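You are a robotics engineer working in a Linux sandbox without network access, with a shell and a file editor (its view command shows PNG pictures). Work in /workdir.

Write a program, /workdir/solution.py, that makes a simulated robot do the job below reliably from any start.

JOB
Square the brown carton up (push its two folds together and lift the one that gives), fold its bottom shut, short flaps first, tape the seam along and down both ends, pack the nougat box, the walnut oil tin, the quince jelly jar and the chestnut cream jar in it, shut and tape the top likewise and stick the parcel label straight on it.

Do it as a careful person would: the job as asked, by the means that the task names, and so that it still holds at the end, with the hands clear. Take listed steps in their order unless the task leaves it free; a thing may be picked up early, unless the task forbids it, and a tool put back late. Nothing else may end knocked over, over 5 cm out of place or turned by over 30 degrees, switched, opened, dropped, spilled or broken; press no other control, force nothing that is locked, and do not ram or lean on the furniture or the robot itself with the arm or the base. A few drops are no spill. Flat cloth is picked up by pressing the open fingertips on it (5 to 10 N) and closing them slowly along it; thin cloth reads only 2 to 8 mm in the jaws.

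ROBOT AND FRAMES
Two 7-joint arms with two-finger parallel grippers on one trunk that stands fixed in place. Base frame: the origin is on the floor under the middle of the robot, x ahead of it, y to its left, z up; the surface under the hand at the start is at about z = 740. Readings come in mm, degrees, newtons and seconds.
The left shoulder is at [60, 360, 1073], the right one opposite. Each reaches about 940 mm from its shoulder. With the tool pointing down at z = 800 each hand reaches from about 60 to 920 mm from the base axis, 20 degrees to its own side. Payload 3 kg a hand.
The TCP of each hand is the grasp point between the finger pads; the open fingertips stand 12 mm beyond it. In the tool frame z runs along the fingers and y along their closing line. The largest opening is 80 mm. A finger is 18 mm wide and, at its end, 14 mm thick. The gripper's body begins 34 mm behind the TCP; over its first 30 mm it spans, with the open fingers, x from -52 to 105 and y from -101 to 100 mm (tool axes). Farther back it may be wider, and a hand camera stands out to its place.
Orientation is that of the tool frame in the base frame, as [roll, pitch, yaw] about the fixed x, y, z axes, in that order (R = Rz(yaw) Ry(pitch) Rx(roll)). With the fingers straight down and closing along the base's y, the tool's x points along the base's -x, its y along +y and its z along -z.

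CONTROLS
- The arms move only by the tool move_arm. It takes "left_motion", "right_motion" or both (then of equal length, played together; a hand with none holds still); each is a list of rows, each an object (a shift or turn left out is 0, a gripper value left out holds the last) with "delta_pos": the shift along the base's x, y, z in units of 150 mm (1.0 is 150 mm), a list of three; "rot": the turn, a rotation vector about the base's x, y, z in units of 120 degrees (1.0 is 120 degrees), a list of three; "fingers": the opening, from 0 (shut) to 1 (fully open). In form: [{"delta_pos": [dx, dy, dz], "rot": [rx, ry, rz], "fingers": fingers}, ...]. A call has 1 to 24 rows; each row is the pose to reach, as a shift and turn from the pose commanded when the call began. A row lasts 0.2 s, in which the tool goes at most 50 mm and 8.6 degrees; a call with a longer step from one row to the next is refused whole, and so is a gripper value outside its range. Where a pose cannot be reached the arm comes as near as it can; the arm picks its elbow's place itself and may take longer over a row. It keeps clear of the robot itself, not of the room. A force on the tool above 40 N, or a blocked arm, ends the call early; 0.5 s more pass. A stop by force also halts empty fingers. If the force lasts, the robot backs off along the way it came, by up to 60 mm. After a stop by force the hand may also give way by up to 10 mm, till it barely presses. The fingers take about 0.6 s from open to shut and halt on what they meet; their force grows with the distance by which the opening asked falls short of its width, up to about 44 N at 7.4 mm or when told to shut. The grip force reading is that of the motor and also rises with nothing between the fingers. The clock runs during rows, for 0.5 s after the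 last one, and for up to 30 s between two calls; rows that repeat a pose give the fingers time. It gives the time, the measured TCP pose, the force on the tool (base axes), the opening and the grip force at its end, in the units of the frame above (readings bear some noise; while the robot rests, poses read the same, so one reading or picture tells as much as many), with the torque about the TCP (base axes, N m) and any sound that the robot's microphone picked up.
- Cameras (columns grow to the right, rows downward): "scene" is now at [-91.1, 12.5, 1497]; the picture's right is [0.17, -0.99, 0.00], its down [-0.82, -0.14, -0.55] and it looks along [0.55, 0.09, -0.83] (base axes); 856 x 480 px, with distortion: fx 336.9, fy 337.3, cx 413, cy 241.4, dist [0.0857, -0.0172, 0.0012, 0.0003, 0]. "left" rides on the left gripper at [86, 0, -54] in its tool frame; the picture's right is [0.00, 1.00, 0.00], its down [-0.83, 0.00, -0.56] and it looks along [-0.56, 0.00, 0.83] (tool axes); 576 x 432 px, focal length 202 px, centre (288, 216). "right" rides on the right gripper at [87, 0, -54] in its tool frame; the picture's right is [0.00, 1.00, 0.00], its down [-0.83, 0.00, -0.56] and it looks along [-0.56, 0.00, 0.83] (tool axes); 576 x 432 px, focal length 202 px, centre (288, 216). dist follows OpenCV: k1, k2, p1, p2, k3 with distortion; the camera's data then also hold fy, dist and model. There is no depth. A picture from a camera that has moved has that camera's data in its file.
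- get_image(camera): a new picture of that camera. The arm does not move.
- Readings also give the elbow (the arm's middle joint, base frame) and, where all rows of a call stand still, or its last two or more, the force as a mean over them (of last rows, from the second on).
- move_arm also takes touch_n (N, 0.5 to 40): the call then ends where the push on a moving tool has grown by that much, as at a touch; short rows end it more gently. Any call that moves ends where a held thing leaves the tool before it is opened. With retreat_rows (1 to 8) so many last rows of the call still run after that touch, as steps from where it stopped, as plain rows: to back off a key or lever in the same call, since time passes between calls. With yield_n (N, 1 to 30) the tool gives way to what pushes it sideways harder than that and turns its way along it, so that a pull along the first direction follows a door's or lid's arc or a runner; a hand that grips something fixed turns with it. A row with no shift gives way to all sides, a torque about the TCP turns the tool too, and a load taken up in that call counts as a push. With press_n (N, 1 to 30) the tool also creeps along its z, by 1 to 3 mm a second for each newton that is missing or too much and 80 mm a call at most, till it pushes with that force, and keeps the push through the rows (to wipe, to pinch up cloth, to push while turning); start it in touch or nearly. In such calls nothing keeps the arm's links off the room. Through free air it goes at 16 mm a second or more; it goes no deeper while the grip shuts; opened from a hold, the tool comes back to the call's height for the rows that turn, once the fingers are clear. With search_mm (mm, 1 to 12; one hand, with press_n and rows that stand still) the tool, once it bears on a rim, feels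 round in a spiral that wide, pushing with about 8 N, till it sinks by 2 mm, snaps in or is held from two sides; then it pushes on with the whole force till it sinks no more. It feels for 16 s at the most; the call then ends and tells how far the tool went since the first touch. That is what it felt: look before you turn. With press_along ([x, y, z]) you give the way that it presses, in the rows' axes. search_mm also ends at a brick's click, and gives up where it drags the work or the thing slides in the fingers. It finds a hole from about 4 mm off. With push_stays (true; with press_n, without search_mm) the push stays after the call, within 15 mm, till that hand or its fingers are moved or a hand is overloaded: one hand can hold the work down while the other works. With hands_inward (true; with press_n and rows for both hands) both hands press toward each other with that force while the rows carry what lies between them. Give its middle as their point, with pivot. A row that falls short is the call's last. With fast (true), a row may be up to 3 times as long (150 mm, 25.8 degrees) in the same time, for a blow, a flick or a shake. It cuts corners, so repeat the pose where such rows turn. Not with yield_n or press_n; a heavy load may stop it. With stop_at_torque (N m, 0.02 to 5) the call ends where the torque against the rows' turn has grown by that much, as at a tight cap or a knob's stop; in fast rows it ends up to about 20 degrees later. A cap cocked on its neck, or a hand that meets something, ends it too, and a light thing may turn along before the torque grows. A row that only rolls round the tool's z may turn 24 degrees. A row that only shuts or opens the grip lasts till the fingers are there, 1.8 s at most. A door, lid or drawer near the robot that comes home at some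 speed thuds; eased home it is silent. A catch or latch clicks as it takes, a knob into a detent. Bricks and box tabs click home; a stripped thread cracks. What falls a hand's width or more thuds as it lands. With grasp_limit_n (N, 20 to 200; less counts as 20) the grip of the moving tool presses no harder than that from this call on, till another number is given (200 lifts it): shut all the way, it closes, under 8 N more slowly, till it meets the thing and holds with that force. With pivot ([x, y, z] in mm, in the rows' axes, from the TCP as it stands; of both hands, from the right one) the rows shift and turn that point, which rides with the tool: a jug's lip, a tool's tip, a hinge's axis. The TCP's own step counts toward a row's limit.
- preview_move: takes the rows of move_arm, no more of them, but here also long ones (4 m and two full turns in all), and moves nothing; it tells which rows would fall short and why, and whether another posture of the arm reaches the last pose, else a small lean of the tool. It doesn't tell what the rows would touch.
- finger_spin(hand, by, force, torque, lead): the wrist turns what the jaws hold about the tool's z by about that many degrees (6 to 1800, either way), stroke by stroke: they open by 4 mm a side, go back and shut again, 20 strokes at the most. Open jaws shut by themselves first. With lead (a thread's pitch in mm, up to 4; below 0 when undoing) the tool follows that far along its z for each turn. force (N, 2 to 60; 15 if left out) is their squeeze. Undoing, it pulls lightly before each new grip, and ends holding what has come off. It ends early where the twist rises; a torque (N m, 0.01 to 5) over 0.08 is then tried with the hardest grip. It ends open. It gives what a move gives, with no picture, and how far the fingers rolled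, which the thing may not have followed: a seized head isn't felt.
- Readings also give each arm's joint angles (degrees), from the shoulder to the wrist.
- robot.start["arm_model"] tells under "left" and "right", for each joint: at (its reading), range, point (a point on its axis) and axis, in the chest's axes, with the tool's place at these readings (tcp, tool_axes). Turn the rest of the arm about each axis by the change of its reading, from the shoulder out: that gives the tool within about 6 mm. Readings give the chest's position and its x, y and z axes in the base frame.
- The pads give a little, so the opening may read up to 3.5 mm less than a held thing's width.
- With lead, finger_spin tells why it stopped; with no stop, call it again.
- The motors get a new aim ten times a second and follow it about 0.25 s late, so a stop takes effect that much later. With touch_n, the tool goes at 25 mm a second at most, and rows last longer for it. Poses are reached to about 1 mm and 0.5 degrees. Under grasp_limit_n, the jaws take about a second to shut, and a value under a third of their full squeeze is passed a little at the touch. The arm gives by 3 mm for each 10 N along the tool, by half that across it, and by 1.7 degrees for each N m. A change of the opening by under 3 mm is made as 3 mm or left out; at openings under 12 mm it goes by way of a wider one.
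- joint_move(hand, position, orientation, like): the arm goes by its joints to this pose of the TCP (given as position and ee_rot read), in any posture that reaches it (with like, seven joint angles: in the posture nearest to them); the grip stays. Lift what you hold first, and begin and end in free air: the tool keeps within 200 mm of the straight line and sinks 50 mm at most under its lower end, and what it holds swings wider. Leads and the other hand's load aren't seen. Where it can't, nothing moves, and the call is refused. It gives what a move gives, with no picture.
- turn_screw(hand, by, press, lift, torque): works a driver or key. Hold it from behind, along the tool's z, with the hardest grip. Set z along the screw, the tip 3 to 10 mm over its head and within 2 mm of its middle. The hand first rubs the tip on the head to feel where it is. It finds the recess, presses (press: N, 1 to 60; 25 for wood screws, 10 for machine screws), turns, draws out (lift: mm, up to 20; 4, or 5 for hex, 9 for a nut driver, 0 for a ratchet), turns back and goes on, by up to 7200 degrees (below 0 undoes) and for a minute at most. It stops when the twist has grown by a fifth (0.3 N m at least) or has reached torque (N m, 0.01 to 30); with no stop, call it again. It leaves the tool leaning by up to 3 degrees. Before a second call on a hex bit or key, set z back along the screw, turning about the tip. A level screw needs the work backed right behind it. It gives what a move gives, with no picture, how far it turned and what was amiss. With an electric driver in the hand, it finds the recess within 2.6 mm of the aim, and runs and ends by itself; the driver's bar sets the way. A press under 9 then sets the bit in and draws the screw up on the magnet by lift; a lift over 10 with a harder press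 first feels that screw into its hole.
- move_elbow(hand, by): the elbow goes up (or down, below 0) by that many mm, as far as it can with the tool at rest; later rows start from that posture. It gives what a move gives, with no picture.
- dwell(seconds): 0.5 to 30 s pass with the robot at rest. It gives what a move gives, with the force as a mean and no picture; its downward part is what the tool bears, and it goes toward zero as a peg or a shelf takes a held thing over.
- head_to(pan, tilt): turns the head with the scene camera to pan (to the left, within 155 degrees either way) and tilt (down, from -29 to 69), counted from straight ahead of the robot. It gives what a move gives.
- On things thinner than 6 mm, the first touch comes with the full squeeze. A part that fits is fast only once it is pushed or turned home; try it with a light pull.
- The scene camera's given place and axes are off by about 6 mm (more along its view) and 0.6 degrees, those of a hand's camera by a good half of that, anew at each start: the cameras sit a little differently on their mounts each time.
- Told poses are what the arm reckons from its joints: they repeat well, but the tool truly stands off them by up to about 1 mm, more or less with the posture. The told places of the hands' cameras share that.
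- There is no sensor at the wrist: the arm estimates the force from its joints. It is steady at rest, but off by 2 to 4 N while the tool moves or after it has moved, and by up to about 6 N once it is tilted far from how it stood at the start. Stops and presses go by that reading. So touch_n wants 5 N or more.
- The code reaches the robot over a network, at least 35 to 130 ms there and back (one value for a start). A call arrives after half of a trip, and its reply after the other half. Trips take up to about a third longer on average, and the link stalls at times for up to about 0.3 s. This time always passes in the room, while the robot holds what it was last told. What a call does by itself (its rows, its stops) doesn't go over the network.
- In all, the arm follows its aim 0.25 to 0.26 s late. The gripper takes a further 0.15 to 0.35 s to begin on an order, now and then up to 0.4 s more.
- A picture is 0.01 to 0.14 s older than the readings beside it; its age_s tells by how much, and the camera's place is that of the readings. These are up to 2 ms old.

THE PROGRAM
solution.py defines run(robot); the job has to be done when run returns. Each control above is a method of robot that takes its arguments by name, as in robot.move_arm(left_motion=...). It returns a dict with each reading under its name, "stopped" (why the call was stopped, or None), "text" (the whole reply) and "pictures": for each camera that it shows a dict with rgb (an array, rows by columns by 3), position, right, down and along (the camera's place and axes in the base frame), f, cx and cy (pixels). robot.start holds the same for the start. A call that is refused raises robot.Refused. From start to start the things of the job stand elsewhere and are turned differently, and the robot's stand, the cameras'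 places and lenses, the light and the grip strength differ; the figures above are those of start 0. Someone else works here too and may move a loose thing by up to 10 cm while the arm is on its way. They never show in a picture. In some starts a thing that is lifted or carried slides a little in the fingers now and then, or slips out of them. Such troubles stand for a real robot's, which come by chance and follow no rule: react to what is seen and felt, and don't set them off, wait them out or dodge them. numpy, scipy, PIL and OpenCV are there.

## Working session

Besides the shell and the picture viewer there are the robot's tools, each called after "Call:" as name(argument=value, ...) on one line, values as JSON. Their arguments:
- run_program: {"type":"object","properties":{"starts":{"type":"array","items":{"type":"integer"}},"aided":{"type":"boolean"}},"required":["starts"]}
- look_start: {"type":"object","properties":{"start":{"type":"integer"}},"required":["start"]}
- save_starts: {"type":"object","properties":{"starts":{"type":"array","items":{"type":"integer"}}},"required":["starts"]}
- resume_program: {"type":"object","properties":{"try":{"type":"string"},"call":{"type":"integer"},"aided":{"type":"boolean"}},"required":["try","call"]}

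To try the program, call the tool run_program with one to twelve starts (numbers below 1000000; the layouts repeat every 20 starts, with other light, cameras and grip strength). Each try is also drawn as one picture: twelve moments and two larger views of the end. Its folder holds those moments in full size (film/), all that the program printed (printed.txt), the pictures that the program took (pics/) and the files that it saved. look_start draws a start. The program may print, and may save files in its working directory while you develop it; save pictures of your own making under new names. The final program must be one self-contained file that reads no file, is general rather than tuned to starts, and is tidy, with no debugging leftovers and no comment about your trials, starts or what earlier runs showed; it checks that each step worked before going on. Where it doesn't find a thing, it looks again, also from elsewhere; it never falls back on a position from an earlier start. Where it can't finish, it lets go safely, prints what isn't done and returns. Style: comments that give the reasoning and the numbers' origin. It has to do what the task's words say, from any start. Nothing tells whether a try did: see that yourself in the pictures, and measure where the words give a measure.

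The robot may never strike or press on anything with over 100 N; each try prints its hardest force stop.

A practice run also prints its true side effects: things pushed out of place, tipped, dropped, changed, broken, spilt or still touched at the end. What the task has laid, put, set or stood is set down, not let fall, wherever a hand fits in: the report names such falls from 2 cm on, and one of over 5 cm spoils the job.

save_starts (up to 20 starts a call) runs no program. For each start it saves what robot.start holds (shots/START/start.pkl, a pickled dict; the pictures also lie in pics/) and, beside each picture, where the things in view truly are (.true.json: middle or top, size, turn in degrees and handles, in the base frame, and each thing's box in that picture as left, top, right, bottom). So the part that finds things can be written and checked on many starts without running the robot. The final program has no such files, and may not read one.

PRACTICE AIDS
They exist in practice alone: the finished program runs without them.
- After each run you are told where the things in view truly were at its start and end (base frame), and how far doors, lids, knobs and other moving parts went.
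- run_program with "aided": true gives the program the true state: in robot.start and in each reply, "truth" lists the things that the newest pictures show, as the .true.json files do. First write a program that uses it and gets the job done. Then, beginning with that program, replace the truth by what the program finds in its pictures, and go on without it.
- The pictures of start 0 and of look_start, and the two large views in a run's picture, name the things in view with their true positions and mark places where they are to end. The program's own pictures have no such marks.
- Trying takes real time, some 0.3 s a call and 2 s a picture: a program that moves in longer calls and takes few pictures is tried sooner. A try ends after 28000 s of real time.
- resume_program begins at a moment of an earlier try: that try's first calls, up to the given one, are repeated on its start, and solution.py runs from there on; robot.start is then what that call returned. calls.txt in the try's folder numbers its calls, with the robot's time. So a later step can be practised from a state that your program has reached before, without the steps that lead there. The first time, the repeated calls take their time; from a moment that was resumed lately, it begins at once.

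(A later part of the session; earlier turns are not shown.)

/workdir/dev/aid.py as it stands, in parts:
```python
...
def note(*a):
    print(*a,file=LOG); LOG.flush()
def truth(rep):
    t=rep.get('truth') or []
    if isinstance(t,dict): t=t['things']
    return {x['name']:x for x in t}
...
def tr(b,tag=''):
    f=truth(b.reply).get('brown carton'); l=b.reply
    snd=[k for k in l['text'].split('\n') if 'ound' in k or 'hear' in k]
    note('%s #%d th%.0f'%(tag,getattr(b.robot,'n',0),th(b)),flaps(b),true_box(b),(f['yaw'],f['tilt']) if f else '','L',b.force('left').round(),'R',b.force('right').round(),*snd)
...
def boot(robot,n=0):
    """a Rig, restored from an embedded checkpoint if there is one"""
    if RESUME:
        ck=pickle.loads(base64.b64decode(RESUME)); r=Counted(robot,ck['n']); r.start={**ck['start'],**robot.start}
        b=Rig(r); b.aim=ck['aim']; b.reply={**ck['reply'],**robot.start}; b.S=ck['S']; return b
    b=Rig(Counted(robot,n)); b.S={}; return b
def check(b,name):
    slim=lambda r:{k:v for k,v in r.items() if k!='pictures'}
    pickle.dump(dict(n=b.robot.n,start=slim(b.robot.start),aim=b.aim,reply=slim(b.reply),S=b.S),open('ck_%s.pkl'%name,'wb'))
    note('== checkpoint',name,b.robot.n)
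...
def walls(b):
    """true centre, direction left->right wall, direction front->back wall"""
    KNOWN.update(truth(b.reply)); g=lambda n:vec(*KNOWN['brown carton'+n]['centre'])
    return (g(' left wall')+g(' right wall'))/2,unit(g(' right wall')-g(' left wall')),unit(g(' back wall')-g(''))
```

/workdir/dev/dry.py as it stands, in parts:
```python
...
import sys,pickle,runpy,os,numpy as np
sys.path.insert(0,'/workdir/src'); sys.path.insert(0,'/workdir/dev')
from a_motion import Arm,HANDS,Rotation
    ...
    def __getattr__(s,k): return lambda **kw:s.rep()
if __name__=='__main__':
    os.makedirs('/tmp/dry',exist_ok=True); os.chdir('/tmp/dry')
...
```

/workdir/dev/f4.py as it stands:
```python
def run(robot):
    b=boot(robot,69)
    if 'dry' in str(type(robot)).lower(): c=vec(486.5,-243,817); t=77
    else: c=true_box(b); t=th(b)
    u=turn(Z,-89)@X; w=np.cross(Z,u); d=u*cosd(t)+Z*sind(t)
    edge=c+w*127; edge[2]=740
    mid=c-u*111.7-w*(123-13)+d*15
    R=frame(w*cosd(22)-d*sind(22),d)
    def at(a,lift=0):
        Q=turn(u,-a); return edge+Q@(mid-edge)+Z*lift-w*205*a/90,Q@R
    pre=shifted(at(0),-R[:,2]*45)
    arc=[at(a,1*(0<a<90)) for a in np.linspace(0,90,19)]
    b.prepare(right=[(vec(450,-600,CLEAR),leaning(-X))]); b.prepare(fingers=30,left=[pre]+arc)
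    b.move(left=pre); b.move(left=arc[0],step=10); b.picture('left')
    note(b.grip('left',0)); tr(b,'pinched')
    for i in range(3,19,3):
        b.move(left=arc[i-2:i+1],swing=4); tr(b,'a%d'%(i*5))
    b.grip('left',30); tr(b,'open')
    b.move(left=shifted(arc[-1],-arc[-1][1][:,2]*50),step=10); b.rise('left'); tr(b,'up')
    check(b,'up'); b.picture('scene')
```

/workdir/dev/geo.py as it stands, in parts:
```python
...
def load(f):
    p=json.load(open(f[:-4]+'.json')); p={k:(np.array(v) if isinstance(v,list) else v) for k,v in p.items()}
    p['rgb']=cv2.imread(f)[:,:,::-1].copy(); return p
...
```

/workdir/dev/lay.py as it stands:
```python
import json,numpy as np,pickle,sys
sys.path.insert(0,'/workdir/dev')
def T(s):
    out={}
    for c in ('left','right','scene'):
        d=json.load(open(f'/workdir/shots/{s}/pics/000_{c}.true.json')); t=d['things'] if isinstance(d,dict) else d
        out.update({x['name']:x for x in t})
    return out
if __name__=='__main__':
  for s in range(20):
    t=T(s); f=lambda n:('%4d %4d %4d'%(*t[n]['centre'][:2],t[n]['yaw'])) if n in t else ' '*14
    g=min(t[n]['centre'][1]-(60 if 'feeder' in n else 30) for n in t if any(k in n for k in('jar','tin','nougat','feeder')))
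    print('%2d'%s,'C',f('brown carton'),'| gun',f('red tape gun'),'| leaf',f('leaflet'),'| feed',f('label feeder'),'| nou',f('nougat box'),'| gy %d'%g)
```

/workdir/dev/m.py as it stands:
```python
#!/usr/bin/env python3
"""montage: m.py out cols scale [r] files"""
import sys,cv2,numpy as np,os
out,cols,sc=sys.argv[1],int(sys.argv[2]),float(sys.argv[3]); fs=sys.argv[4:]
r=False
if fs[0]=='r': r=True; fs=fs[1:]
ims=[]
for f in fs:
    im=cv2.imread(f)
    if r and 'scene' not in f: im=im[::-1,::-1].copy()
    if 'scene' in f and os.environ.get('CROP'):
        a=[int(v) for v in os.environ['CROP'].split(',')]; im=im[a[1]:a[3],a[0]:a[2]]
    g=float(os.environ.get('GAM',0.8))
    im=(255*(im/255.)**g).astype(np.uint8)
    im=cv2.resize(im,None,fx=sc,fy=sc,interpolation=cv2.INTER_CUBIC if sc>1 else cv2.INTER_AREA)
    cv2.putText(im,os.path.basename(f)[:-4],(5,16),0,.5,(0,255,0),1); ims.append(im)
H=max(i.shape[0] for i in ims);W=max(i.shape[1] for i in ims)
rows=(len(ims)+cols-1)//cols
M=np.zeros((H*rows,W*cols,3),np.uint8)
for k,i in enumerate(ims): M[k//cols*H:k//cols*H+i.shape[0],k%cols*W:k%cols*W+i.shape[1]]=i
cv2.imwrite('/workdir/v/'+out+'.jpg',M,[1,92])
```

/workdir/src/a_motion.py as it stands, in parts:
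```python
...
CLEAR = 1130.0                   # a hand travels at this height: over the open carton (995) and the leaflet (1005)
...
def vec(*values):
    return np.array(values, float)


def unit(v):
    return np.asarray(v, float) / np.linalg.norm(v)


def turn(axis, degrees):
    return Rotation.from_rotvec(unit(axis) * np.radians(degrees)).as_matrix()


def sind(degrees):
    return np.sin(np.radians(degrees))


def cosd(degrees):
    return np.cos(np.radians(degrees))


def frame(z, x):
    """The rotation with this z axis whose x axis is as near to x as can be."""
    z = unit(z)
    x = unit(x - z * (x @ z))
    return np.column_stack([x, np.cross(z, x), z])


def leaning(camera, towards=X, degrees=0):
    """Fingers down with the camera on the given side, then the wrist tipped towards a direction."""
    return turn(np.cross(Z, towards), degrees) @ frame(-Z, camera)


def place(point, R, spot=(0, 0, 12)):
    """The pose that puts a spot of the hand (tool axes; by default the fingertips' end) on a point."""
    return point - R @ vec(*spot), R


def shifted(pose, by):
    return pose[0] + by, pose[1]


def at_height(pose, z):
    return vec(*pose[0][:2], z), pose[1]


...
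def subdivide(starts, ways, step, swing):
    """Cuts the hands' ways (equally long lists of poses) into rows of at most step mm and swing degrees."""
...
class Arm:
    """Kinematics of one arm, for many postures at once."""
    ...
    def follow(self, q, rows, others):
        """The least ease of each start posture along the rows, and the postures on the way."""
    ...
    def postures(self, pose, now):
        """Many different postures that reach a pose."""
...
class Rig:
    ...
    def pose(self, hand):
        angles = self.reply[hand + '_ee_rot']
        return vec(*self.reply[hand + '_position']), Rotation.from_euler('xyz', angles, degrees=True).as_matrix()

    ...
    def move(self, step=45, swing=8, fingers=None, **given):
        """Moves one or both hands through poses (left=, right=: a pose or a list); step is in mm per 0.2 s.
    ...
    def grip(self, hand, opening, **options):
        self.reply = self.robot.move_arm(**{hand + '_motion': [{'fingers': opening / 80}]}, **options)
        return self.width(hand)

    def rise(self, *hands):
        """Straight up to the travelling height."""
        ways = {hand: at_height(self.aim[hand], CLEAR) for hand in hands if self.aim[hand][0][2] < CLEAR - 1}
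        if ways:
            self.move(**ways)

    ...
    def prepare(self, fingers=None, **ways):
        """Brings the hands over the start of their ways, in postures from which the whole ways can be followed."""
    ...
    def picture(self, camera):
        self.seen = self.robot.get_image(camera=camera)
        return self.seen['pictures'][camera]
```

View /workdir/v/a.jpg

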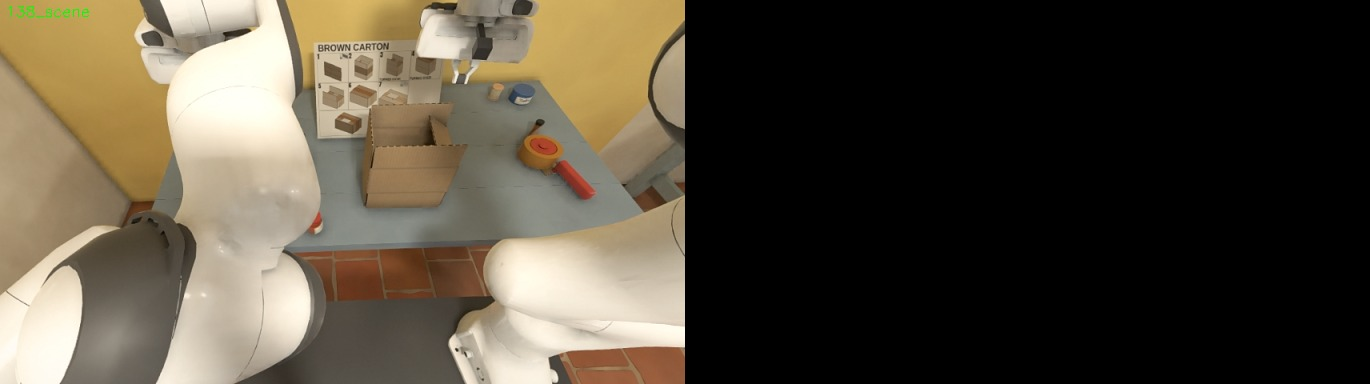

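```bash
cd /workdir
cat > dev/f5.py <<'EOF'
def run(robot):
    b=boot(robot)
    c=vec(514,-247.5,866); u=turn(Z,-91)@X; v=np.cross(Z,u)
    def edge(H,n,a,k): return H+n*(-76*sind(a)+3.5*cosd(a))+Z*(76*cosd(a)+3.5*sind(a)-k)
    def play(hand,way,tag):
        b.move(**{hand:way[0]}); b.move(**{hand:way[1]},step=3); tr(b,'touch')
        for i in range(2,len(way),6):
            b.move(**{hand:way[i:i+6]},step=4); tr(b,tag+'%d'%(5*(i+4)))
    K=lambda a:np.interp(a,[0,15,30],[1.5,1.5,0])
    out=unit(-u-v); RL=leaning(out,out,30)
    way=[place(edge(c-u*75-v*75+Z*51,-v,a,k)-v*np.interp(a,[30,90],[0,22]),RL,(-9,0,12)) for a,k in [(0,-15)]+[(a,K(a)) for a in range(0,91,5)]]
    far=shifted(way[0],-u*200+Z*40)
    b.prepare(fingers=0,left=[far]+way); b.move(left=far); play('left',way,'f'); b.picture('scene'); check(b,'front')
    b.rise('right'); tr(b,'R off')
    b.move(left=way[:6:-1],step=8); b.move(left=[way[0],far]); tr(b,'L off'); b.picture('scene')
    check(b,'three')
EOF
dev/rs 41 held src/a_motion.py dev/aid.py dev/f5.py
```

```text
041_start6 call 113
```

Call:
resume_program(try="041_start6", call=113, aided=true)

```text
start 6: the program ran to its end; ended at 254 s after 13 calls; force stops 0; side effects: none; picture: runs/042_start6/film.png
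truly, at the start (base frame, mm): brown carton middle [485.0, -125.0, 742.0], turned -90.0 degrees; nougat box middle [549.0, 222.0, 757.0], turned -14.0 degrees; brown carton inside top [440.0, -125.0, 818.0], turned -90.0 degrees; walnut oil tin middle [487.0, 105.0, 773.0], turned -118.0 degrees; quince jelly jar middle [373.0, 29.0, 771.0], turned -16.0 degrees; chestnut cream jar middle [436.0, 193.0, 771.0], turned 61.0 degrees; parcel label middle [593.0, 110.0, 815.0], turned -90.0 degrees; brown carton back top flap middle [574.0, -275.0, 751.0], turned to 0.0 degrees (shut 90.0, open 0.0); brown carton back wall middle [485.0, -275.0, 751.0], turned to 178.0 degrees (shut 90.0, open 0.0); label feeder middle [631.0, 110.0, 777.0], turned -90.0 degrees; leaflet middle [834.0, -200.0, 873.0], turned -90.0 degrees; brown carton front top flap middle [574.0, -125.0, 742.0], turned to 0.0 degrees (shut 90.0, open 0.0); brown carton left top flap middle [570.0, -90.0, 748.0], turned to 0.0 degrees (shut 90.0, open 0.0); brown carton back bottom flap middle [396.0, -275.0, 751.0], turned to 0.0 degrees (shut 90.0, open 0.0); brown carton left wall middle [485.0, -90.0, 748.0], turned to 2.0 degrees (shut 90.0, open 0.0); red tape gun middle [514.0, -526.0, 769.0], turned 10.0 degrees
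truly, at the end (base frame, mm): brown carton middle [440.0, -245.0, 866.0], turned -91.0 degrees; nougat box middle [549.0, 222.0, 757.0], turned -14.0 degrees; brown carton inside top [517.0, -247.0, 911.0], turned -91.0 degrees; walnut oil tin middle [487.0, 105.0, 773.0], turned -118.0 degrees; quince jelly jar middle [373.0, 29.0, 771.0], turned -16.0 degrees; chestnut cream jar middle [436.0, 193.0, 771.0], turned 61.0 degrees; parcel label middle [593.0, 110.0, 815.0], turned -90.0 degrees; brown carton back bottom flap middle [595.0, -249.0, 955.0], turned to -1.1 degrees (shut 90.0, open 0.0); brown carton front bottom flap middle [468.0, -246.0, 944.0], turned to 45.5 degrees (shut 90.0, open 0.0); brown carton left bottom flap middle [519.0, -173.0, 915.0], turned to 86.7 degrees (shut 90.0, open 0.0); brown carton right bottom flap middle [516.0, -321.0, 916.0], turned to 86.3 degrees (shut 90.0, open 0.0); brown carton left wall middle [520.0, -135.0, 866.0], turned to 89.7 degrees (shut 90.0, open 0.0); brown carton back wall middle [594.0, -249.0, 866.0], turned to 90.3 degrees (shut 90.0, open 0.0); brown carton right wall middle [515.0, -359.0, 866.0], turned to 89.7 degrees (shut 90.0, open 0.0); brown carton left top flap middle [520.0, -135.0, 782.0], turned to -0.0 degrees (shut 90.0, open 0.0); label feeder middle [631.0, 110.0, 777.0], turned -90.0 degrees
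truly, parts that move: brown carton back top flap turns from 90 (shut) to 0 (open) degrees: 0 at the start, -0.7 to 3.5 on the way, -0.1 at the end; brown carton back wall turns from 90 (shut) to 0 (open) degrees: 178 at the start, 90 to 178 on the way, 90.3 at the end; brown carton front top flap turns from 90 (shut) to 0 (open) degrees: 0 at the start, -0.4 to 4.1 on the way, 1.1 at the end; brown carton left top flap turns from 90 (shut) to 0 (open) degrees: 0 at the start, 0 to 0 on the way, -0 at the end; brown carton back bottom flap turns from 90 (shut) to 0 (open) degrees: 0 at the start, -8.1 to 0 on the way, -1.1 at the end; brown carton left wall turns from 90 (shut) to 0 (open) degrees: 2 at the start, 2 to 90 on the way, 89.7 at the end; brown carton front bottom flap turns from 90 (shut) to 0 (open) degrees: 0 at the start, -0.9 to 90.3 on the way, 45.5 at the end; brown carton right bottom flap turns from 90 (shut) to 0 (open) degrees: 54 at the start, 53.9 to 91.2 on the way, 86.3 at the end
```

```bash
cd /workdir && dev/lg2; R=$(ls -d runs/* | tail -1); python3 dev/m.py a 2 0.8 $(ls $R/pics/*.png | tail -2)
```

```text
runs/042_start6
plan left 5 [ 42. -25.  -1. 146.   5.  29.  -9.]
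swing left [ 41. -25.   0. 146.   5.  29.  -9.] None
touch #118 th90 l87 r88 f-1 b-4 / f0 b3 [ 515. -248.  866.] (-91.0, 90) L [ 0.  1. 14.] R [-0. -1.  3.]
f30 #119 th90 l87 r87 f29 b-3 / f-0 b4 [ 516. -248.  866.] (-91.0, 90) L [-2.  2. 10.] R [ 0. -1.  4.]
f60 #120 th90 l88 r88 f57 b-3 / f0 b3 [ 515.5 -248.   866. ] (-91.0, 90) L [2. 1. 6.] R [-1. -1.  3.]
f90 #121 th90 l91 r91 f83 b-8 / l-0 b-1 [ 509.5 -248.   866.5] (-91.0, 90) L [ 1.  5. 23.] R [ 2. -0. -9.]
== checkpoint front 122
R off #123 th90 l90 r90 f90 b-1 / l-0 f4 b-0 [ 510. -248.  866.] (-90.0, 90) L [ 2.  2. 14.] R [-1.  1.  2.]
L off #125 th90 l87 r86 f46 b-1 / l-0 [ 517. -247.  866.] (-91.0, 90) L [ 3.  1. -1.] R [-0. -1.  1.]
== checkpoint three 126
126 253.6 s get_image
```

View /workdir/v/a.jpg

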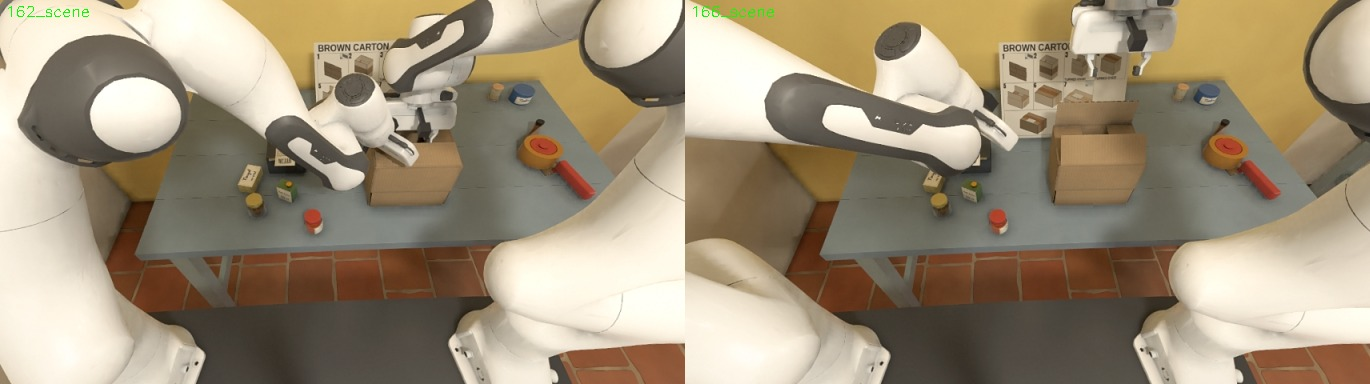

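```bash
cd /workdir && ls runs/012_start6/pics/*.png runs/011_start6/pics/*.png runs/013_start6/pics/*.png runs/010_start6/pics/*.png | tr '\n' ' '; python3 dev/m.py a 2 1.2 $(ls runs/012_start6/pics/*left.png | sed -n '2p;4p')
```

```text
runs/010_start6/pics/024_scene.png runs/010_start6/pics/038_scene.png runs/010_start6/pics/039_right.png runs/010_start6/pics/040_left.png runs/010_start6/pics/049_scene.png runs/010_start6/pics/050_right.png runs/010_start6/pics/051_left.png runs/011_start6/pics/000_left.png runs/011_start6/pics/000_right.png runs/011_start6/pics/000_scene.png runs/011_start6/pics/002_right.png runs/011_start6/pics/004_right.png runs/011_start6/pics/006_right.png runs/011_start6/pics/009_right.png runs/011_start6/pics/011_right.png runs/011_start6/pics/013_right.png runs/011_start6/pics/016_right.png runs/011_start6/pics/018_right.png runs/011_start6/pics/021_right.png runs/011_start6/pics/023_right.png runs/011_start6/pics/026_right.png runs/012_start6/pics/000_left.png runs/012_start6/pics/000_right.png runs/012_start6/pics/000_scene.png runs/012_start6/pics/009_left.png runs/012_start6/pics/010_scene.png runs/012_start6/pics/014_left.png runs/012_start6/pics/021_left.png runs/012_start6/pics/023_left.png runs/012_start6/pics/025_left.png runs/012_start6/pics/028_left.png runs/012_start6/pics/030_left.png runs/012_start6/pics/032_left.png runs/012_start6/pics/035_left.png runs/012_start6/pics/036_scene.png runs/013_start6/pics/015_scene.png runs/013_start6/pics/024_scene.png runs/013_start6/pics/033_scene.png runs/013_start6/pics/042_scene.png runs/013_start6/pics/051_scene.png 
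```

View /workdir/v/a.jpg

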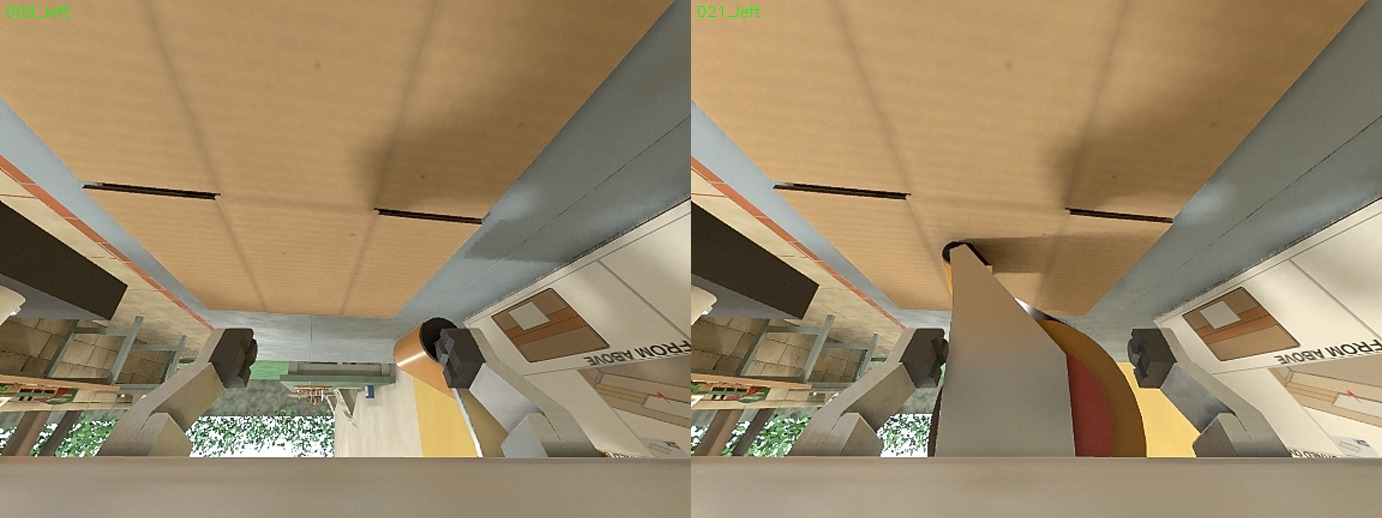

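```bash
cd /workdir && python3 - <<'EOF'
import cv2,numpy as np
a=cv2.imread('runs/011_start6/pics/002_right.png'); b=cv2.imread('runs/012_start6/pics/010_scene.png'); c=cv2.imread('runs/042_start6/pics/166_scene.png')
a=cv2.resize(a,None,fx=1.2,fy=1.2)
c=cv2.resize(c[120:270,630:780],(518,518),interpolation=cv2.INTER_CUBIC)
cv2.imwrite('v/a.jpg',np.hstack([a,c]))
EOF
ls runs/00[2-6]*/pics/*right.png | tr '\n' ' '
```

```text
runs/002_start1/pics/000_right.png runs/003_start0/pics/000_right.png runs/003_start0/pics/002_right.png runs/003_start0/pics/006_right.png runs/003_start0/pics/010_right.png runs/003_start0/pics/014_right.png runs/003_start0/pics/017_right.png runs/003_start0/pics/019_right.png runs/003_start0/pics/023_right.png runs/003_start0/pics/027_right.png runs/003_start0/pics/029_right.png runs/004_start12/pics/000_right.png runs/004_start12/pics/004_right.png runs/004_start12/pics/021_right.png runs/005_start12/pics/000_right.png runs/006_start6/pics/000_right.png runs/006_start6/pics/005_right.png runs/006_start6/pics/022_right.png 
```

View /workdir/v/a.jpg

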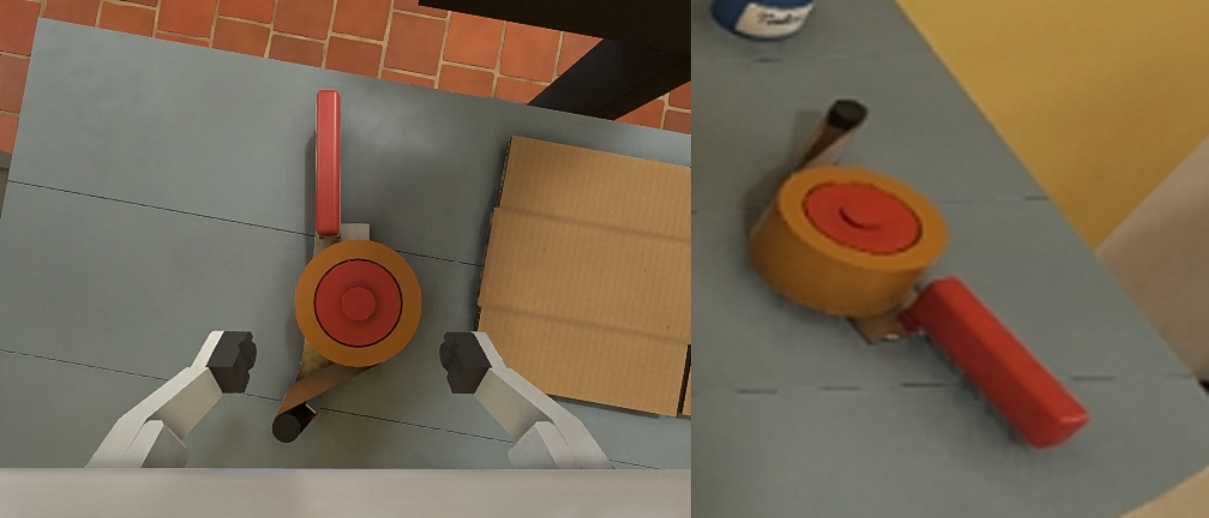

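```bash
cd /workdir && cat > dev/k1.py <<'EOF'
import sys,pickle; sys.path.insert(0,'/workdir/src')
from a_motion import *
np.set_printoptions(precision=0,suppress=True,linewidth=160)
st=pickle.load(open('/workdir/shots/6/start.pkl','rb')); arm=Arm(st,'right'); now=np.radians([st['right_joint angles']])
def gunpose(roller,travel,psi,tilt,cam):
    w=np.cross(-Z,-travel); G=turn(np.cross(Z,travel),psi)@np.column_stack([-Z,-travel,w])
    T=turn(Y,-tilt)@frame(-Z,X*cam)
    return roller+G@(vec(-35,-17,0)-vec(141.5,-49.5,0)),G@T
def path(c,top,travel,tilt,cam,p0=0):
    P=lambda s,z,psi:gunpose(vec(*c,top+z)+travel*s,travel,psi,tilt,cam)
    return [P(-150,120,p0),P(-150,-55,p0),P(-126,-55,p0),P(-126,12,p0),P(0,12,30),P(126,12,60),P(126,-55,62),P(126,-55,45),P(150,0,45),P(150,120,30)]
if __name__=='__main__':
  for travel in (Y,-X,unit(Y-X*.5)):
   for tilt,cam in ((0,-1),(0,1),(25,1)):
    o=[]
    for c in ((450,-305),(490,-353),(517,-247),(580,-149),(600,-301)):
        e=[]
        for top in (920.5,848):
            way=path(c,top,travel,tilt,cam); rows=subdivide({'r':way[0]},{'r':way},60,12)['r']
            q=arm.postures(way[0],now)
            e.append(arm.follow(q,rows,[None]*len(rows))[0].max() if len(q) else -999)
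        o.append('%4d/%4d'%tuple(e))
    print(travel,tilt,cam,*o)
EOF
python3 dev/k1.py
```

```text
[0. 1. 0.] 0 -1 -1195/-4145 -914/-2533 -1782/-3715 -1268/-999 -1430/-2569
[0. 1. 0.] 0 1 -1165/-4363 -911/-3209 -1621/-3713 -2122/-999 -1445/-2567
[0. 1. 0.] 25 1   11/-124   17/  11   22/   8   22/   8   19/  11
[-1. -0. -0.] 0 -1  -61/  -6   10/  10 -124/   9    8/  11   23/  11
[-1. -0. -0.] 0 1 -1385/-1047    9/  10 -1284/-1461 -423/-406   14/  10
[-1. -0. -0.] 25 1 -3177/-2753 -1613/-1829 -3831/-4189 -1206/-506 -720/-854
[-0.  1.  0.] 0 -1 -1729/-3743 -3143/-3827 -1575/-2727 -1412/-2544 -2824/-3088
[-0.  1.  0.] 0 1 -1725/-4748 -3140/-3829 -1573/-3652 -1410/-2793 -2820/-3107
[-0.  1.  0.] 25 1    3/-192    1/ -27    5/  12    8/  17   10/   5
```

```bash
cd /workdir && cat > dev/g0.py <<'EOF'
def tip(R,opening=0,towards=-Z):
    """the fingertips' spot that sticks out most in a direction"""
    d=R.T@towards; return vec(9*np.sign(d[0])*(abs(d[0])>.05),(14+opening/2)*np.sign(d[1])*(abs(d[1])>.05),12)
def edge(H,n,a,k): return H+n*(-76*sind(a)+3.5*cosd(a))+Z*(76*cosd(a)+3.5*sind(a)-k)
GRIP=vec(-35,-17,3); ROLLER=vec(141.5,-49.5,0); TG=turn(Y,-25)@frame(-Z,X)
def gunpose(roller,travel,psi):
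    w=np.cross(-Z,-travel); G=turn(np.cross(Z,travel),psi)@np.column_stack([-Z,-travel,w])
    return roller+G@(GRIP-ROLLER),G@TG
def gl(b,tag):
    T=truth(b.reply); g=T.get('red tape gun'); tr(b,tag)
    p,R=b.pose('right'); G=R@TG.T
    note('       gun',g and G.T@(vec(*g['centre'])-p)+GRIP,'T',np.round(b.reply['right_ft_torque'],2)*10,[n for n in T if 'tape' in n and 'gun' not in n])
EOF
cat > dev/f6.py <<'EOF'
def run(robot):
    b=boot(robot)
    c=vec(517,-247,866); u=turn(Z,-91)@X; v=np.cross(Z,u)
    K=lambda a:np.interp(a,[0,15,30],[1.5,1.5,0])
    R=leaning(-v,v,12)
    way=[place(edge(c+u*20+v*75+Z*51,v,a,k)+v*np.interp(a,[0,30,90],[-4,0,20]),R,tip(R)) for a,k in [(0,-15)]+[(a,K(a)) for a in range(0,89,4)]]
    b.move(right=at_height(way[0],CLEAR),fingers=0); b.move(right=way[0]); b.move(right=way[1],step=3); tr(b,'touch')
    b.move(right=way[2:12],step=4); tr(b); b.move(right=way[12:],step=4); tr(b,'back')
    b.move(right=way[:8:-1],step=8); b.rise('right'); tr(b,'off'); check(b,'four')
    c,u,_=walls(b); v=np.cross(Z,u)
    g=vec(575,-715,769); G=turn(Z,10)
    pick=(g+G@GRIP,G@TG)
    b.prepare(fingers=60,right=[pick]); b.move(right=shifted(pick,Z*40)); b.move(right=pick,step=10); b.picture('right')
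    note(b.grip('right',0)); b.move(right=shifted(pick,Z*30),step=8); gl(b,'lift'); b.rise('right')
    P=lambda s,z,psi:gunpose(c+Z*(54.5+z)-u*s,-u,psi)
    way=[P(-170,80,0),P(-150,-55,0),P(-126,-55,0),P(-126,12,0),P(0,12,30),P(126,12,60),P(126,-55,62),P(126,-55,45),P(150,0,45),P(150,120,30)]
    b.prepare(left=[(vec(450,300,CLEAR),leaning(-X))])
    b.prepare(right=way); gl(b,'over'); b.move(right=way[0])
    RL=leaning(u,-u,30); hold=place(c-u*70+Z*54.5,RL,tip(RL))
    b.prepare(fingers=60,left=[shifted(hold,-u*150+Z*80),hold]); b.move(left=shifted(hold,Z*70)); b.move(left=shifted(hold,Z*3),step=8); tr(b,'hold')
    b.move(left=shifted(hold,-Z*3),step=2); tr(b,'hold')
    b.move(right=way[1],step=20); gl(b,'beside'); b.S.update(c=c,u=u); check(b,'ready'); b.picture('scene'); b.picture('left')
EOF
dev/rs 42 three src/a_motion.py dev/aid.py dev/g0.py dev/f6.py
```

```text
042_start6 call 126
```

Call:
resume_program(try="042_start6", call=126, aided=true)

```text
start 6: the program crashed; ended at 305 s after 24 calls; force stops 1, the hardest at 42 N; side effects: pc carton front bottom is still touched; pc gun is still touched; picture: runs/043_start6/film.png
truly, at the start (base frame, mm): brown carton middle [485.0, -125.0, 742.0], turned -90.0 degrees; nougat box middle [549.0, 222.0, 757.0], turned -14.0 degrees; brown carton inside top [440.0, -125.0, 818.0], turned -90.0 degrees; walnut oil tin middle [487.0, 105.0, 773.0], turned -118.0 degrees; quince jelly jar middle [373.0, 29.0, 771.0], turned -16.0 degrees; chestnut cream jar middle [436.0, 193.0, 771.0], turned 61.0 degrees; parcel label middle [593.0, 110.0, 815.0], turned -90.0 degrees; brown carton back top flap middle [574.0, -275.0, 751.0], turned to 0.0 degrees (shut 90.0, open 0.0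); brown carton back wall middle [485.0, -275.0, 751.0], turned to 178.0 degrees (shut 90.0, open 0.0); label feeder middle [631.0, 110.0, 777.0], turned -90.0 degrees; leaflet middle [834.0, -200.0, 873.0], turned -90.0 degrees; brown carton front top flap middle [574.0, -125.0, 742.0], turned to 0.0 degrees (shut 90.0, open 0.0); brown carton left top flap middle [570.0, -90.0, 748.0], turned to 0.0 degrees (shut 90.0, open 0.0); brown carton back bottom flap middle [396.0, -275.0, 751.0], turned to 0.0 degrees (shut 90.0, open 0.0); brown carton left wall middle [485.0, -90.0, 748.0], turned to 2.0 degrees (shut 90.0, open 0.0); red tape gun middle [514.0, -526.0, 769.0], turned 10.0 degrees
truly, at the end (base frame, mm): brown carton middle [449.0, -244.0, 866.0], turned -92.0 degrees; nougat box middle [549.0, 222.0, 757.0], turned -14.0 degrees; brown carton inside top [525.0, -247.0, 911.0], turned -92.0 degrees; walnut oil tin middle [487.0, 105.0, 773.0], turned -118.0 degrees; quince jelly jar middle [373.0, 29.0, 771.0], turned -16.0 degrees; chestnut cream jar middle [436.0, 193.0, 771.0], turned 61.0 degrees; parcel label middle [593.0, 110.0, 815.0], turned -90.0 degrees; brown carton left bottom flap middle [528.0, -174.0, 915.0], turned to 88.1 degrees (shut 90.0, open 0.0); red tape gun middle [518.0, -466.0, 1142.0], turned 0.0 degrees; brown carton front bottom flap middle [483.0, -246.0, 934.0], turned to 63.3 degrees (shut 90.0, open 0.0); brown carton back bottom flap middle [602.0, -251.0, 955.0], turned to -0.0 degrees (shut 90.0, open 0.0); brown carton left wall middle [530.0, -136.0, 866.0], turned to 89.7 degrees (shut 90.0, open 0.0); brown carton back wall middle [602.0, -251.0, 866.0], turned to 90.3 degrees (shut 90.0, open 0.0); brown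 carton right bottom flap middle [523.0, -321.0, 915.0], turned to 87.9 degrees (shut 90.0, open 0.0); brown carton left top flap middle [530.0, -136.0, 782.0], turned to -0.0 degrees (shut 90.0, open 0.0); brown carton front top flap middle [449.0, -244.0, 778.0], turned to 0.4 degrees (shut 90.0, open 0.0)
truly, parts that move: brown carton back top flap turns from 90 (shut) to 0 (open) degrees: 0 at the start, -0.7 to 3.5 on the way, 1.2 at the end; brown carton back wall turns from 90 (shut) to 0 (open) degrees: 178 at the start, 90 to 178 on the way, 90.3 at the end; brown carton front top flap turns from 90 (shut) to 0 (open) degrees: 0 at the start, -0.4 to 4.1 on the way, 0.4 at the end; brown carton left top flap turns from 90 (shut) to 0 (open) degrees: 0 at the start, 0 to 0 on the way, -0 at the end; brown carton back bottom flap turns from 90 (shut) to 0 (open) degrees: 0 at the start, -8.1 to 0 on the way, -0 at the end; brown carton left wall turns from 90 (shut) to 0 (open) degrees: 2 at the start, 2 to 90 on the way, 89.7 at the end; brown carton left bottom flap turns from 90 (shut) to 0 (open) degrees: 86.9 at the start, 86.6 to 91.2 on the way, 88.1 at the end; brown carton right bottom flap turns from 90 (shut) to 0 (open) degrees: 86.9 at the start, 86.3 to 91.2 on the way, 87.9 at the end
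Traceback (most recent call last):
  File "solution.py", line 368, in run
    b.move(left=shifted(hold,-Z*3),step=2); tr(b,'hold')
    ~~~~~~^^^^^^^^^^^^^^^^^^^^^^^^^^^^^^^^
  File "solution.py", line 214, in move
    raise Trouble(stop)
<run_path>.Trouble: stopped in row 3 (left hand): the force on the tool passed its limit at 42 N (the readings are from after the stop); the commanded pose is now the measured one
```

```bash
cd /workdir && dev/lg2; R=$(ls -d runs/* | tail -1); python3 dev/m.py a 2 0.8 $(ls $R/pics/*.png | tail -2)
```

```text
runs/043_start6
touch #129 th90 l87 r86 f46 b-1 / r0 b1 [ 517. -247.  866.] (-91.0, 90) L [ 1.  2. -2.] R [-1.  2.  1.]
 #130 th90 l87 r86 f46 b-1 / r0 b1 [ 517. -247.  866.] (-91.0, 90) L [ 2.  2. -3.] R [2. 0. 2.]
back #131 th90 l87 r86 f45 b-1 / r0 b1 [ 517.5 -247.   866.5] (-91.0, 90) L [ 2.  2. -1.] R [0. 1. 1.]
off #133 th90 l87 r86 f45 b-1 / l-0 [ 518.  -247.5  866. ] (-91.0, 90) L [ 0.  3. -1.] R [-1.  1. -0.]
== checkpoint four 133
plan right -2 [-40.   2.  -2. 113.  25.  52. 114.]
swing right [-35.   2.  -7. 113.  25.  52. 114.] None
22.1
lift #140 th90 l87 f45 b-1 / l-0 r0 None (-91.0, 90) L [ 1. -0. -3.] R [-0.  0. -3.]
       gun [ 0.9  0.4 -0.5] T [-1.1  2.3  0.5] []
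plan left 24 [  5. -29.   3. 139.   2.  70.   7.]
swing left [  5. -29.   3. 139.   2.  70.   7.] None
plan right 21 [  41.  -59.  -59.  153. -105.   20.   62.]
swing right [  40.  -58.  -58.  153. -105.   18.   63.] None
over #144 th90 l87 r86 f45 b-1 / r0 [ 518.  -247.5  866. ] (-91.0, 90) L [ 0.  2. -2.] R [-2. -1. -3.]
       gun [-0.1  0.5 -3.5] T [ 1.  -1.   2.9] []
plan left 13 [ 32.  -0.   3. 116.  32.  51. 106.]
swing left [ 29.  -0.   6. 116.  32.  51. 106.] None
hold #149 th90 l88 r88 f62 b-1 / l-0 f0 [ 522.  -246.5  866.5] (-92.0, 90) L [-1.  3. 37.] R [-0.  1. -3.]
150 305.0 s move_arm
```

View /workdir/v/a.jpg

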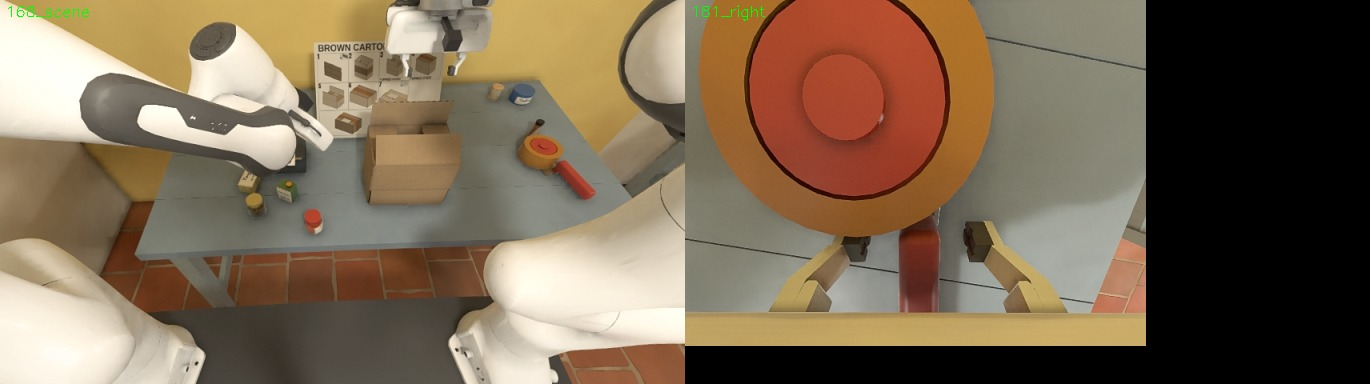

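```bash
cd /workdir && python3 - <<'EOF'
s=open('dev/f6.py').read()
s=s.replace("v*np.interp(a,[0,30,90],[-4,0,20]),R,tip(R))","v*np.interp(a,[0,30,90],[0,3,14]),R)")
s=s.replace("tr(b,'off'); check(b,'four')","tr(b,'off'); check(b,'four'); assert truth(b.reply)['brown carton back bottom flap']['now']>30")
open('dev/f6.py','w').write(s)
s=open('dev/g0.py').read()
s=s.replace("g and G.T@(vec(*g['centre'])-p)+GRIP,","g and G.T@(vec(*g['centre'])-p)+GRIP,g and G.T@(vec(*g['handles'][0])-p)+GRIP,")
open('dev/g0.py','w').write(s)
EOF
dev/rs 42 three src/a_motion.py dev/aid.py dev/g0.py dev/f6.py
```

```text
042_start6 call 126
```

Call:
resume_program(try="042_start6", call=126, aided=true)

```text
start 6: the program crashed; ended at 273 s after 7 calls; force stops 0; side effects: none; picture: runs/044_start6/film.png
truly, at the start (base frame, mm): brown carton middle [485.0, -125.0, 742.0], turned -90.0 degrees; nougat box middle [549.0, 222.0, 757.0], turned -14.0 degrees; brown carton inside top [440.0, -125.0, 818.0], turned -90.0 degrees; walnut oil tin middle [487.0, 105.0, 773.0], turned -118.0 degrees; quince jelly jar middle [373.0, 29.0, 771.0], turned -16.0 degrees; chestnut cream jar middle [436.0, 193.0, 771.0], turned 61.0 degrees; parcel label middle [593.0, 110.0, 815.0], turned -90.0 degrees; brown carton back top flap middle [574.0, -275.0, 751.0], turned to 0.0 degrees (shut 90.0, open 0.0); brown carton back wall middle [485.0, -275.0, 751.0], turned to 178.0 degrees (shut 90.0, open 0.0); label feeder middle [631.0, 110.0, 777.0], turned -90.0 degrees; leaflet middle [834.0, -200.0, 873.0], turned -90.0 degrees; brown carton front top flap middle [574.0, -125.0, 742.0], turned to 0.0 degrees (shut 90.0, open 0.0); brown carton left top flap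 middle [570.0, -90.0, 748.0], turned to 0.0 degrees (shut 90.0, open 0.0); brown carton back bottom flap middle [396.0, -275.0, 751.0], turned to 0.0 degrees (shut 90.0, open 0.0); brown carton left wall middle [485.0, -90.0, 748.0], turned to 2.0 degrees (shut 90.0, open 0.0); red tape gun middle [514.0, -526.0, 769.0], turned 10.0 degrees
truly, at the end (base frame, mm): brown carton middle [438.0, -245.0, 866.0], turned -91.0 degrees; nougat box middle [549.0, 222.0, 757.0], turned -14.0 degrees; brown carton inside top [515.0, -247.0, 911.0], turned -91.0 degrees; walnut oil tin middle [487.0, 105.0, 773.0], turned -118.0 degrees; quince jelly jar middle [373.0, 29.0, 771.0], turned -16.0 degrees; chestnut cream jar middle [436.0, 193.0, 771.0], turned 61.0 degrees; parcel label middle [593.0, 110.0, 815.0], turned -90.0 degrees; brown carton back bottom flap middle [566.0, -248.0, 945.0], turned to 44.0 degrees (shut 90.0, open 0.0); brown carton front bottom flap middle [465.0, -246.0, 944.0], turned to 44.8 degrees (shut 90.0, open 0.0); brown carton right bottom flap middle [513.0, -321.0, 916.0], turned to 86.4 degrees (shut 90.0, open 0.0); brown carton left bottom flap middle [517.0, -173.0, 916.0], turned to 86.4 degrees (shut 90.0, open 0.0); brown carton back wall middle [592.0, -249.0, 866.0], turned to 90.1 degrees (shut 90.0, open 0.0); brown carton left wall middle [518.0, -135.0, 866.0], turned to 89.9 degrees (shut 90.0, open 0.0); brown carton left top flap middle [518.0, -135.0, 782.0], turned to -0.0 degrees (shut 90.0, open 0.0); label feeder middle [631.0, 110.0, 777.0], turned -90.0 degrees; brown carton front top flap middle [439.0, -245.0, 778.0], turned to 0.1 degrees (shut 90.0, open 0.0)
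truly, parts that move: brown carton back top flap turns from 90 (shut) to 0 (open) degrees: 0 at the start, 0 to 8.2 on the way, 1.1 at the end; brown carton back wall turns from 90 (shut) to 0 (open) degrees: 178 at the start, 90.1 to 178 on the way, 90.1 at the end; brown carton front top flap turns from 90 (shut) to 0 (open) degrees: 0 at the start, -0.2 to 0.1 on the way, 0.1 at the end; brown carton left top flap turns from 90 (shut) to 0 (open) degrees: 0 at the start, 0 to 0 on the way, -0 at the end; brown carton back bottom flap turns from 90 (shut) to 0 (open) degrees: 0 at the start, -1.1 to 87.8 on the way, 44 at the end; brown carton left wall turns from 90 (shut) to 0 (open) degrees: 2 at the start, 2 to 89.9 on the way, 89.9 at the end; brown carton front bottom flap turns from 90 (shut) to 0 (open) degrees: 45.5 at the start, 44.8 to 45.5 on the way, 44.8 at the end; brown carton left bottom flap turns from 90 (shut) to 0 (open) degrees: 86.7 at the start, 86.4 to 89.5 on the way, 86.4 at the end
Traceback (most recent call last):
  File "solution.py", line 357, in run
    c,u,_=walls(b); v=np.cross(Z,u)
          ~~~~~^^^
  File "solution.py", line 335, in walls
    return (g(' left wall')+g(' right wall'))/2,unit(g(' right wall')-g(' left wall')),unit(g(' back wall')-g(''))
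                            ~^^^^^^^^^^^^^^^
  File "solution.py", line 334, in <lambda>
    KNOWN.update(truth(b.reply)); g=lambda n:vec(*KNOWN['brown carton'+n]['centre'])
                                                  ~~~~~^^^^^^^^^^^^^^^^^^
KeyError: 'brown carton right wall'
```

```bash
cd /workdir && dev/lg2 | grep -v ^swing; R=$(ls -d runs/* | tail -1); python3 dev/m.py a 2 0.8 $(ls $R/pics/*.png | tail -2)
```

```text
runs/044_start6
touch #129 th90 l87 r86 f45 b-1 / l-0 r0 b1 [ 517.5 -247.   866.5] (-91.0, 90) L [ 1.  2. -1.] R [-2.  2.  5.]
 #130 th90 l87 r86 f45 b32 / r0 f-0 b2 [ 515. -247.  866.] (-91.0, 90) L [ 1.  2. -0.] R [-0.  1. 15.]
back #131 th90 l90 r90 f45 b88 / r0 f-0 b8 [ 528.  -247.   868.5] (-91.0, 92) L [ 1.  1. -0.] R [-1.  2.  6.]
off #133 th90 l86 r86 f45 b44 / l-0 b1 [ 515. -247.  866.] (-91.0, 90) L [ 1.  1. -1.] R [-1.  2. -0.]
== checkpoint four 133
133 273.4 s move_arm
```

View /workdir/v/a.jpg

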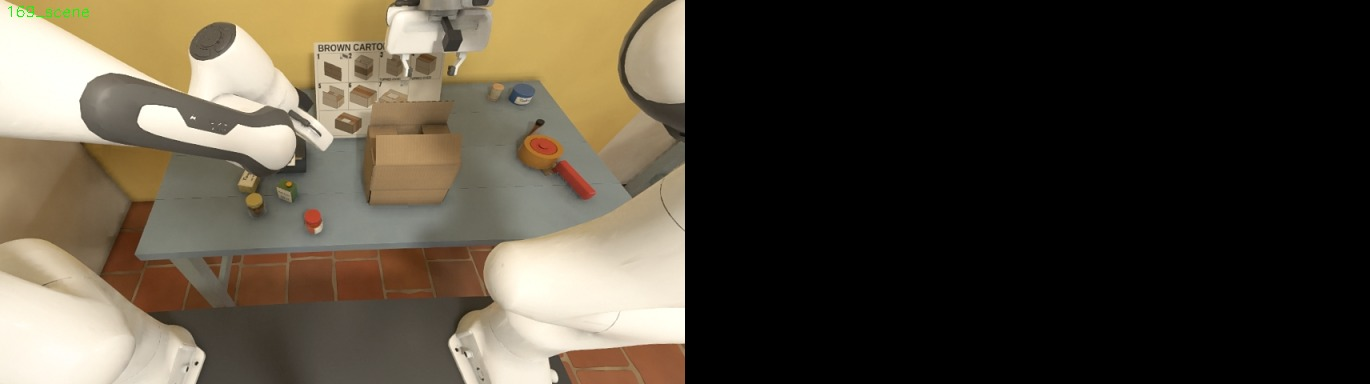

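```bash
cd /workdir && python3 - <<'EOF'
s=open('dev/f6.py').read()
i=s.index("    K=lambda"); j=s.index("    g=vec(575")
s=s[:i]+s[j:]
s=s.replace("c=vec(517,-247,866)","c=vec(515,-247,866)")
s=s.replace("    b.move(left=shifted(hold,-Z*3),step=2); tr(b,'hold')","    b.move(left=shifted(hold,-Z*1),step=2); tr(b,'hold')")
open('dev/f6.py','w').write(s)
EOF
dev/rs 44 four src/a_motion.py dev/aid.py dev/g0.py dev/f6.py
```

```text
044_start6 call 133
```

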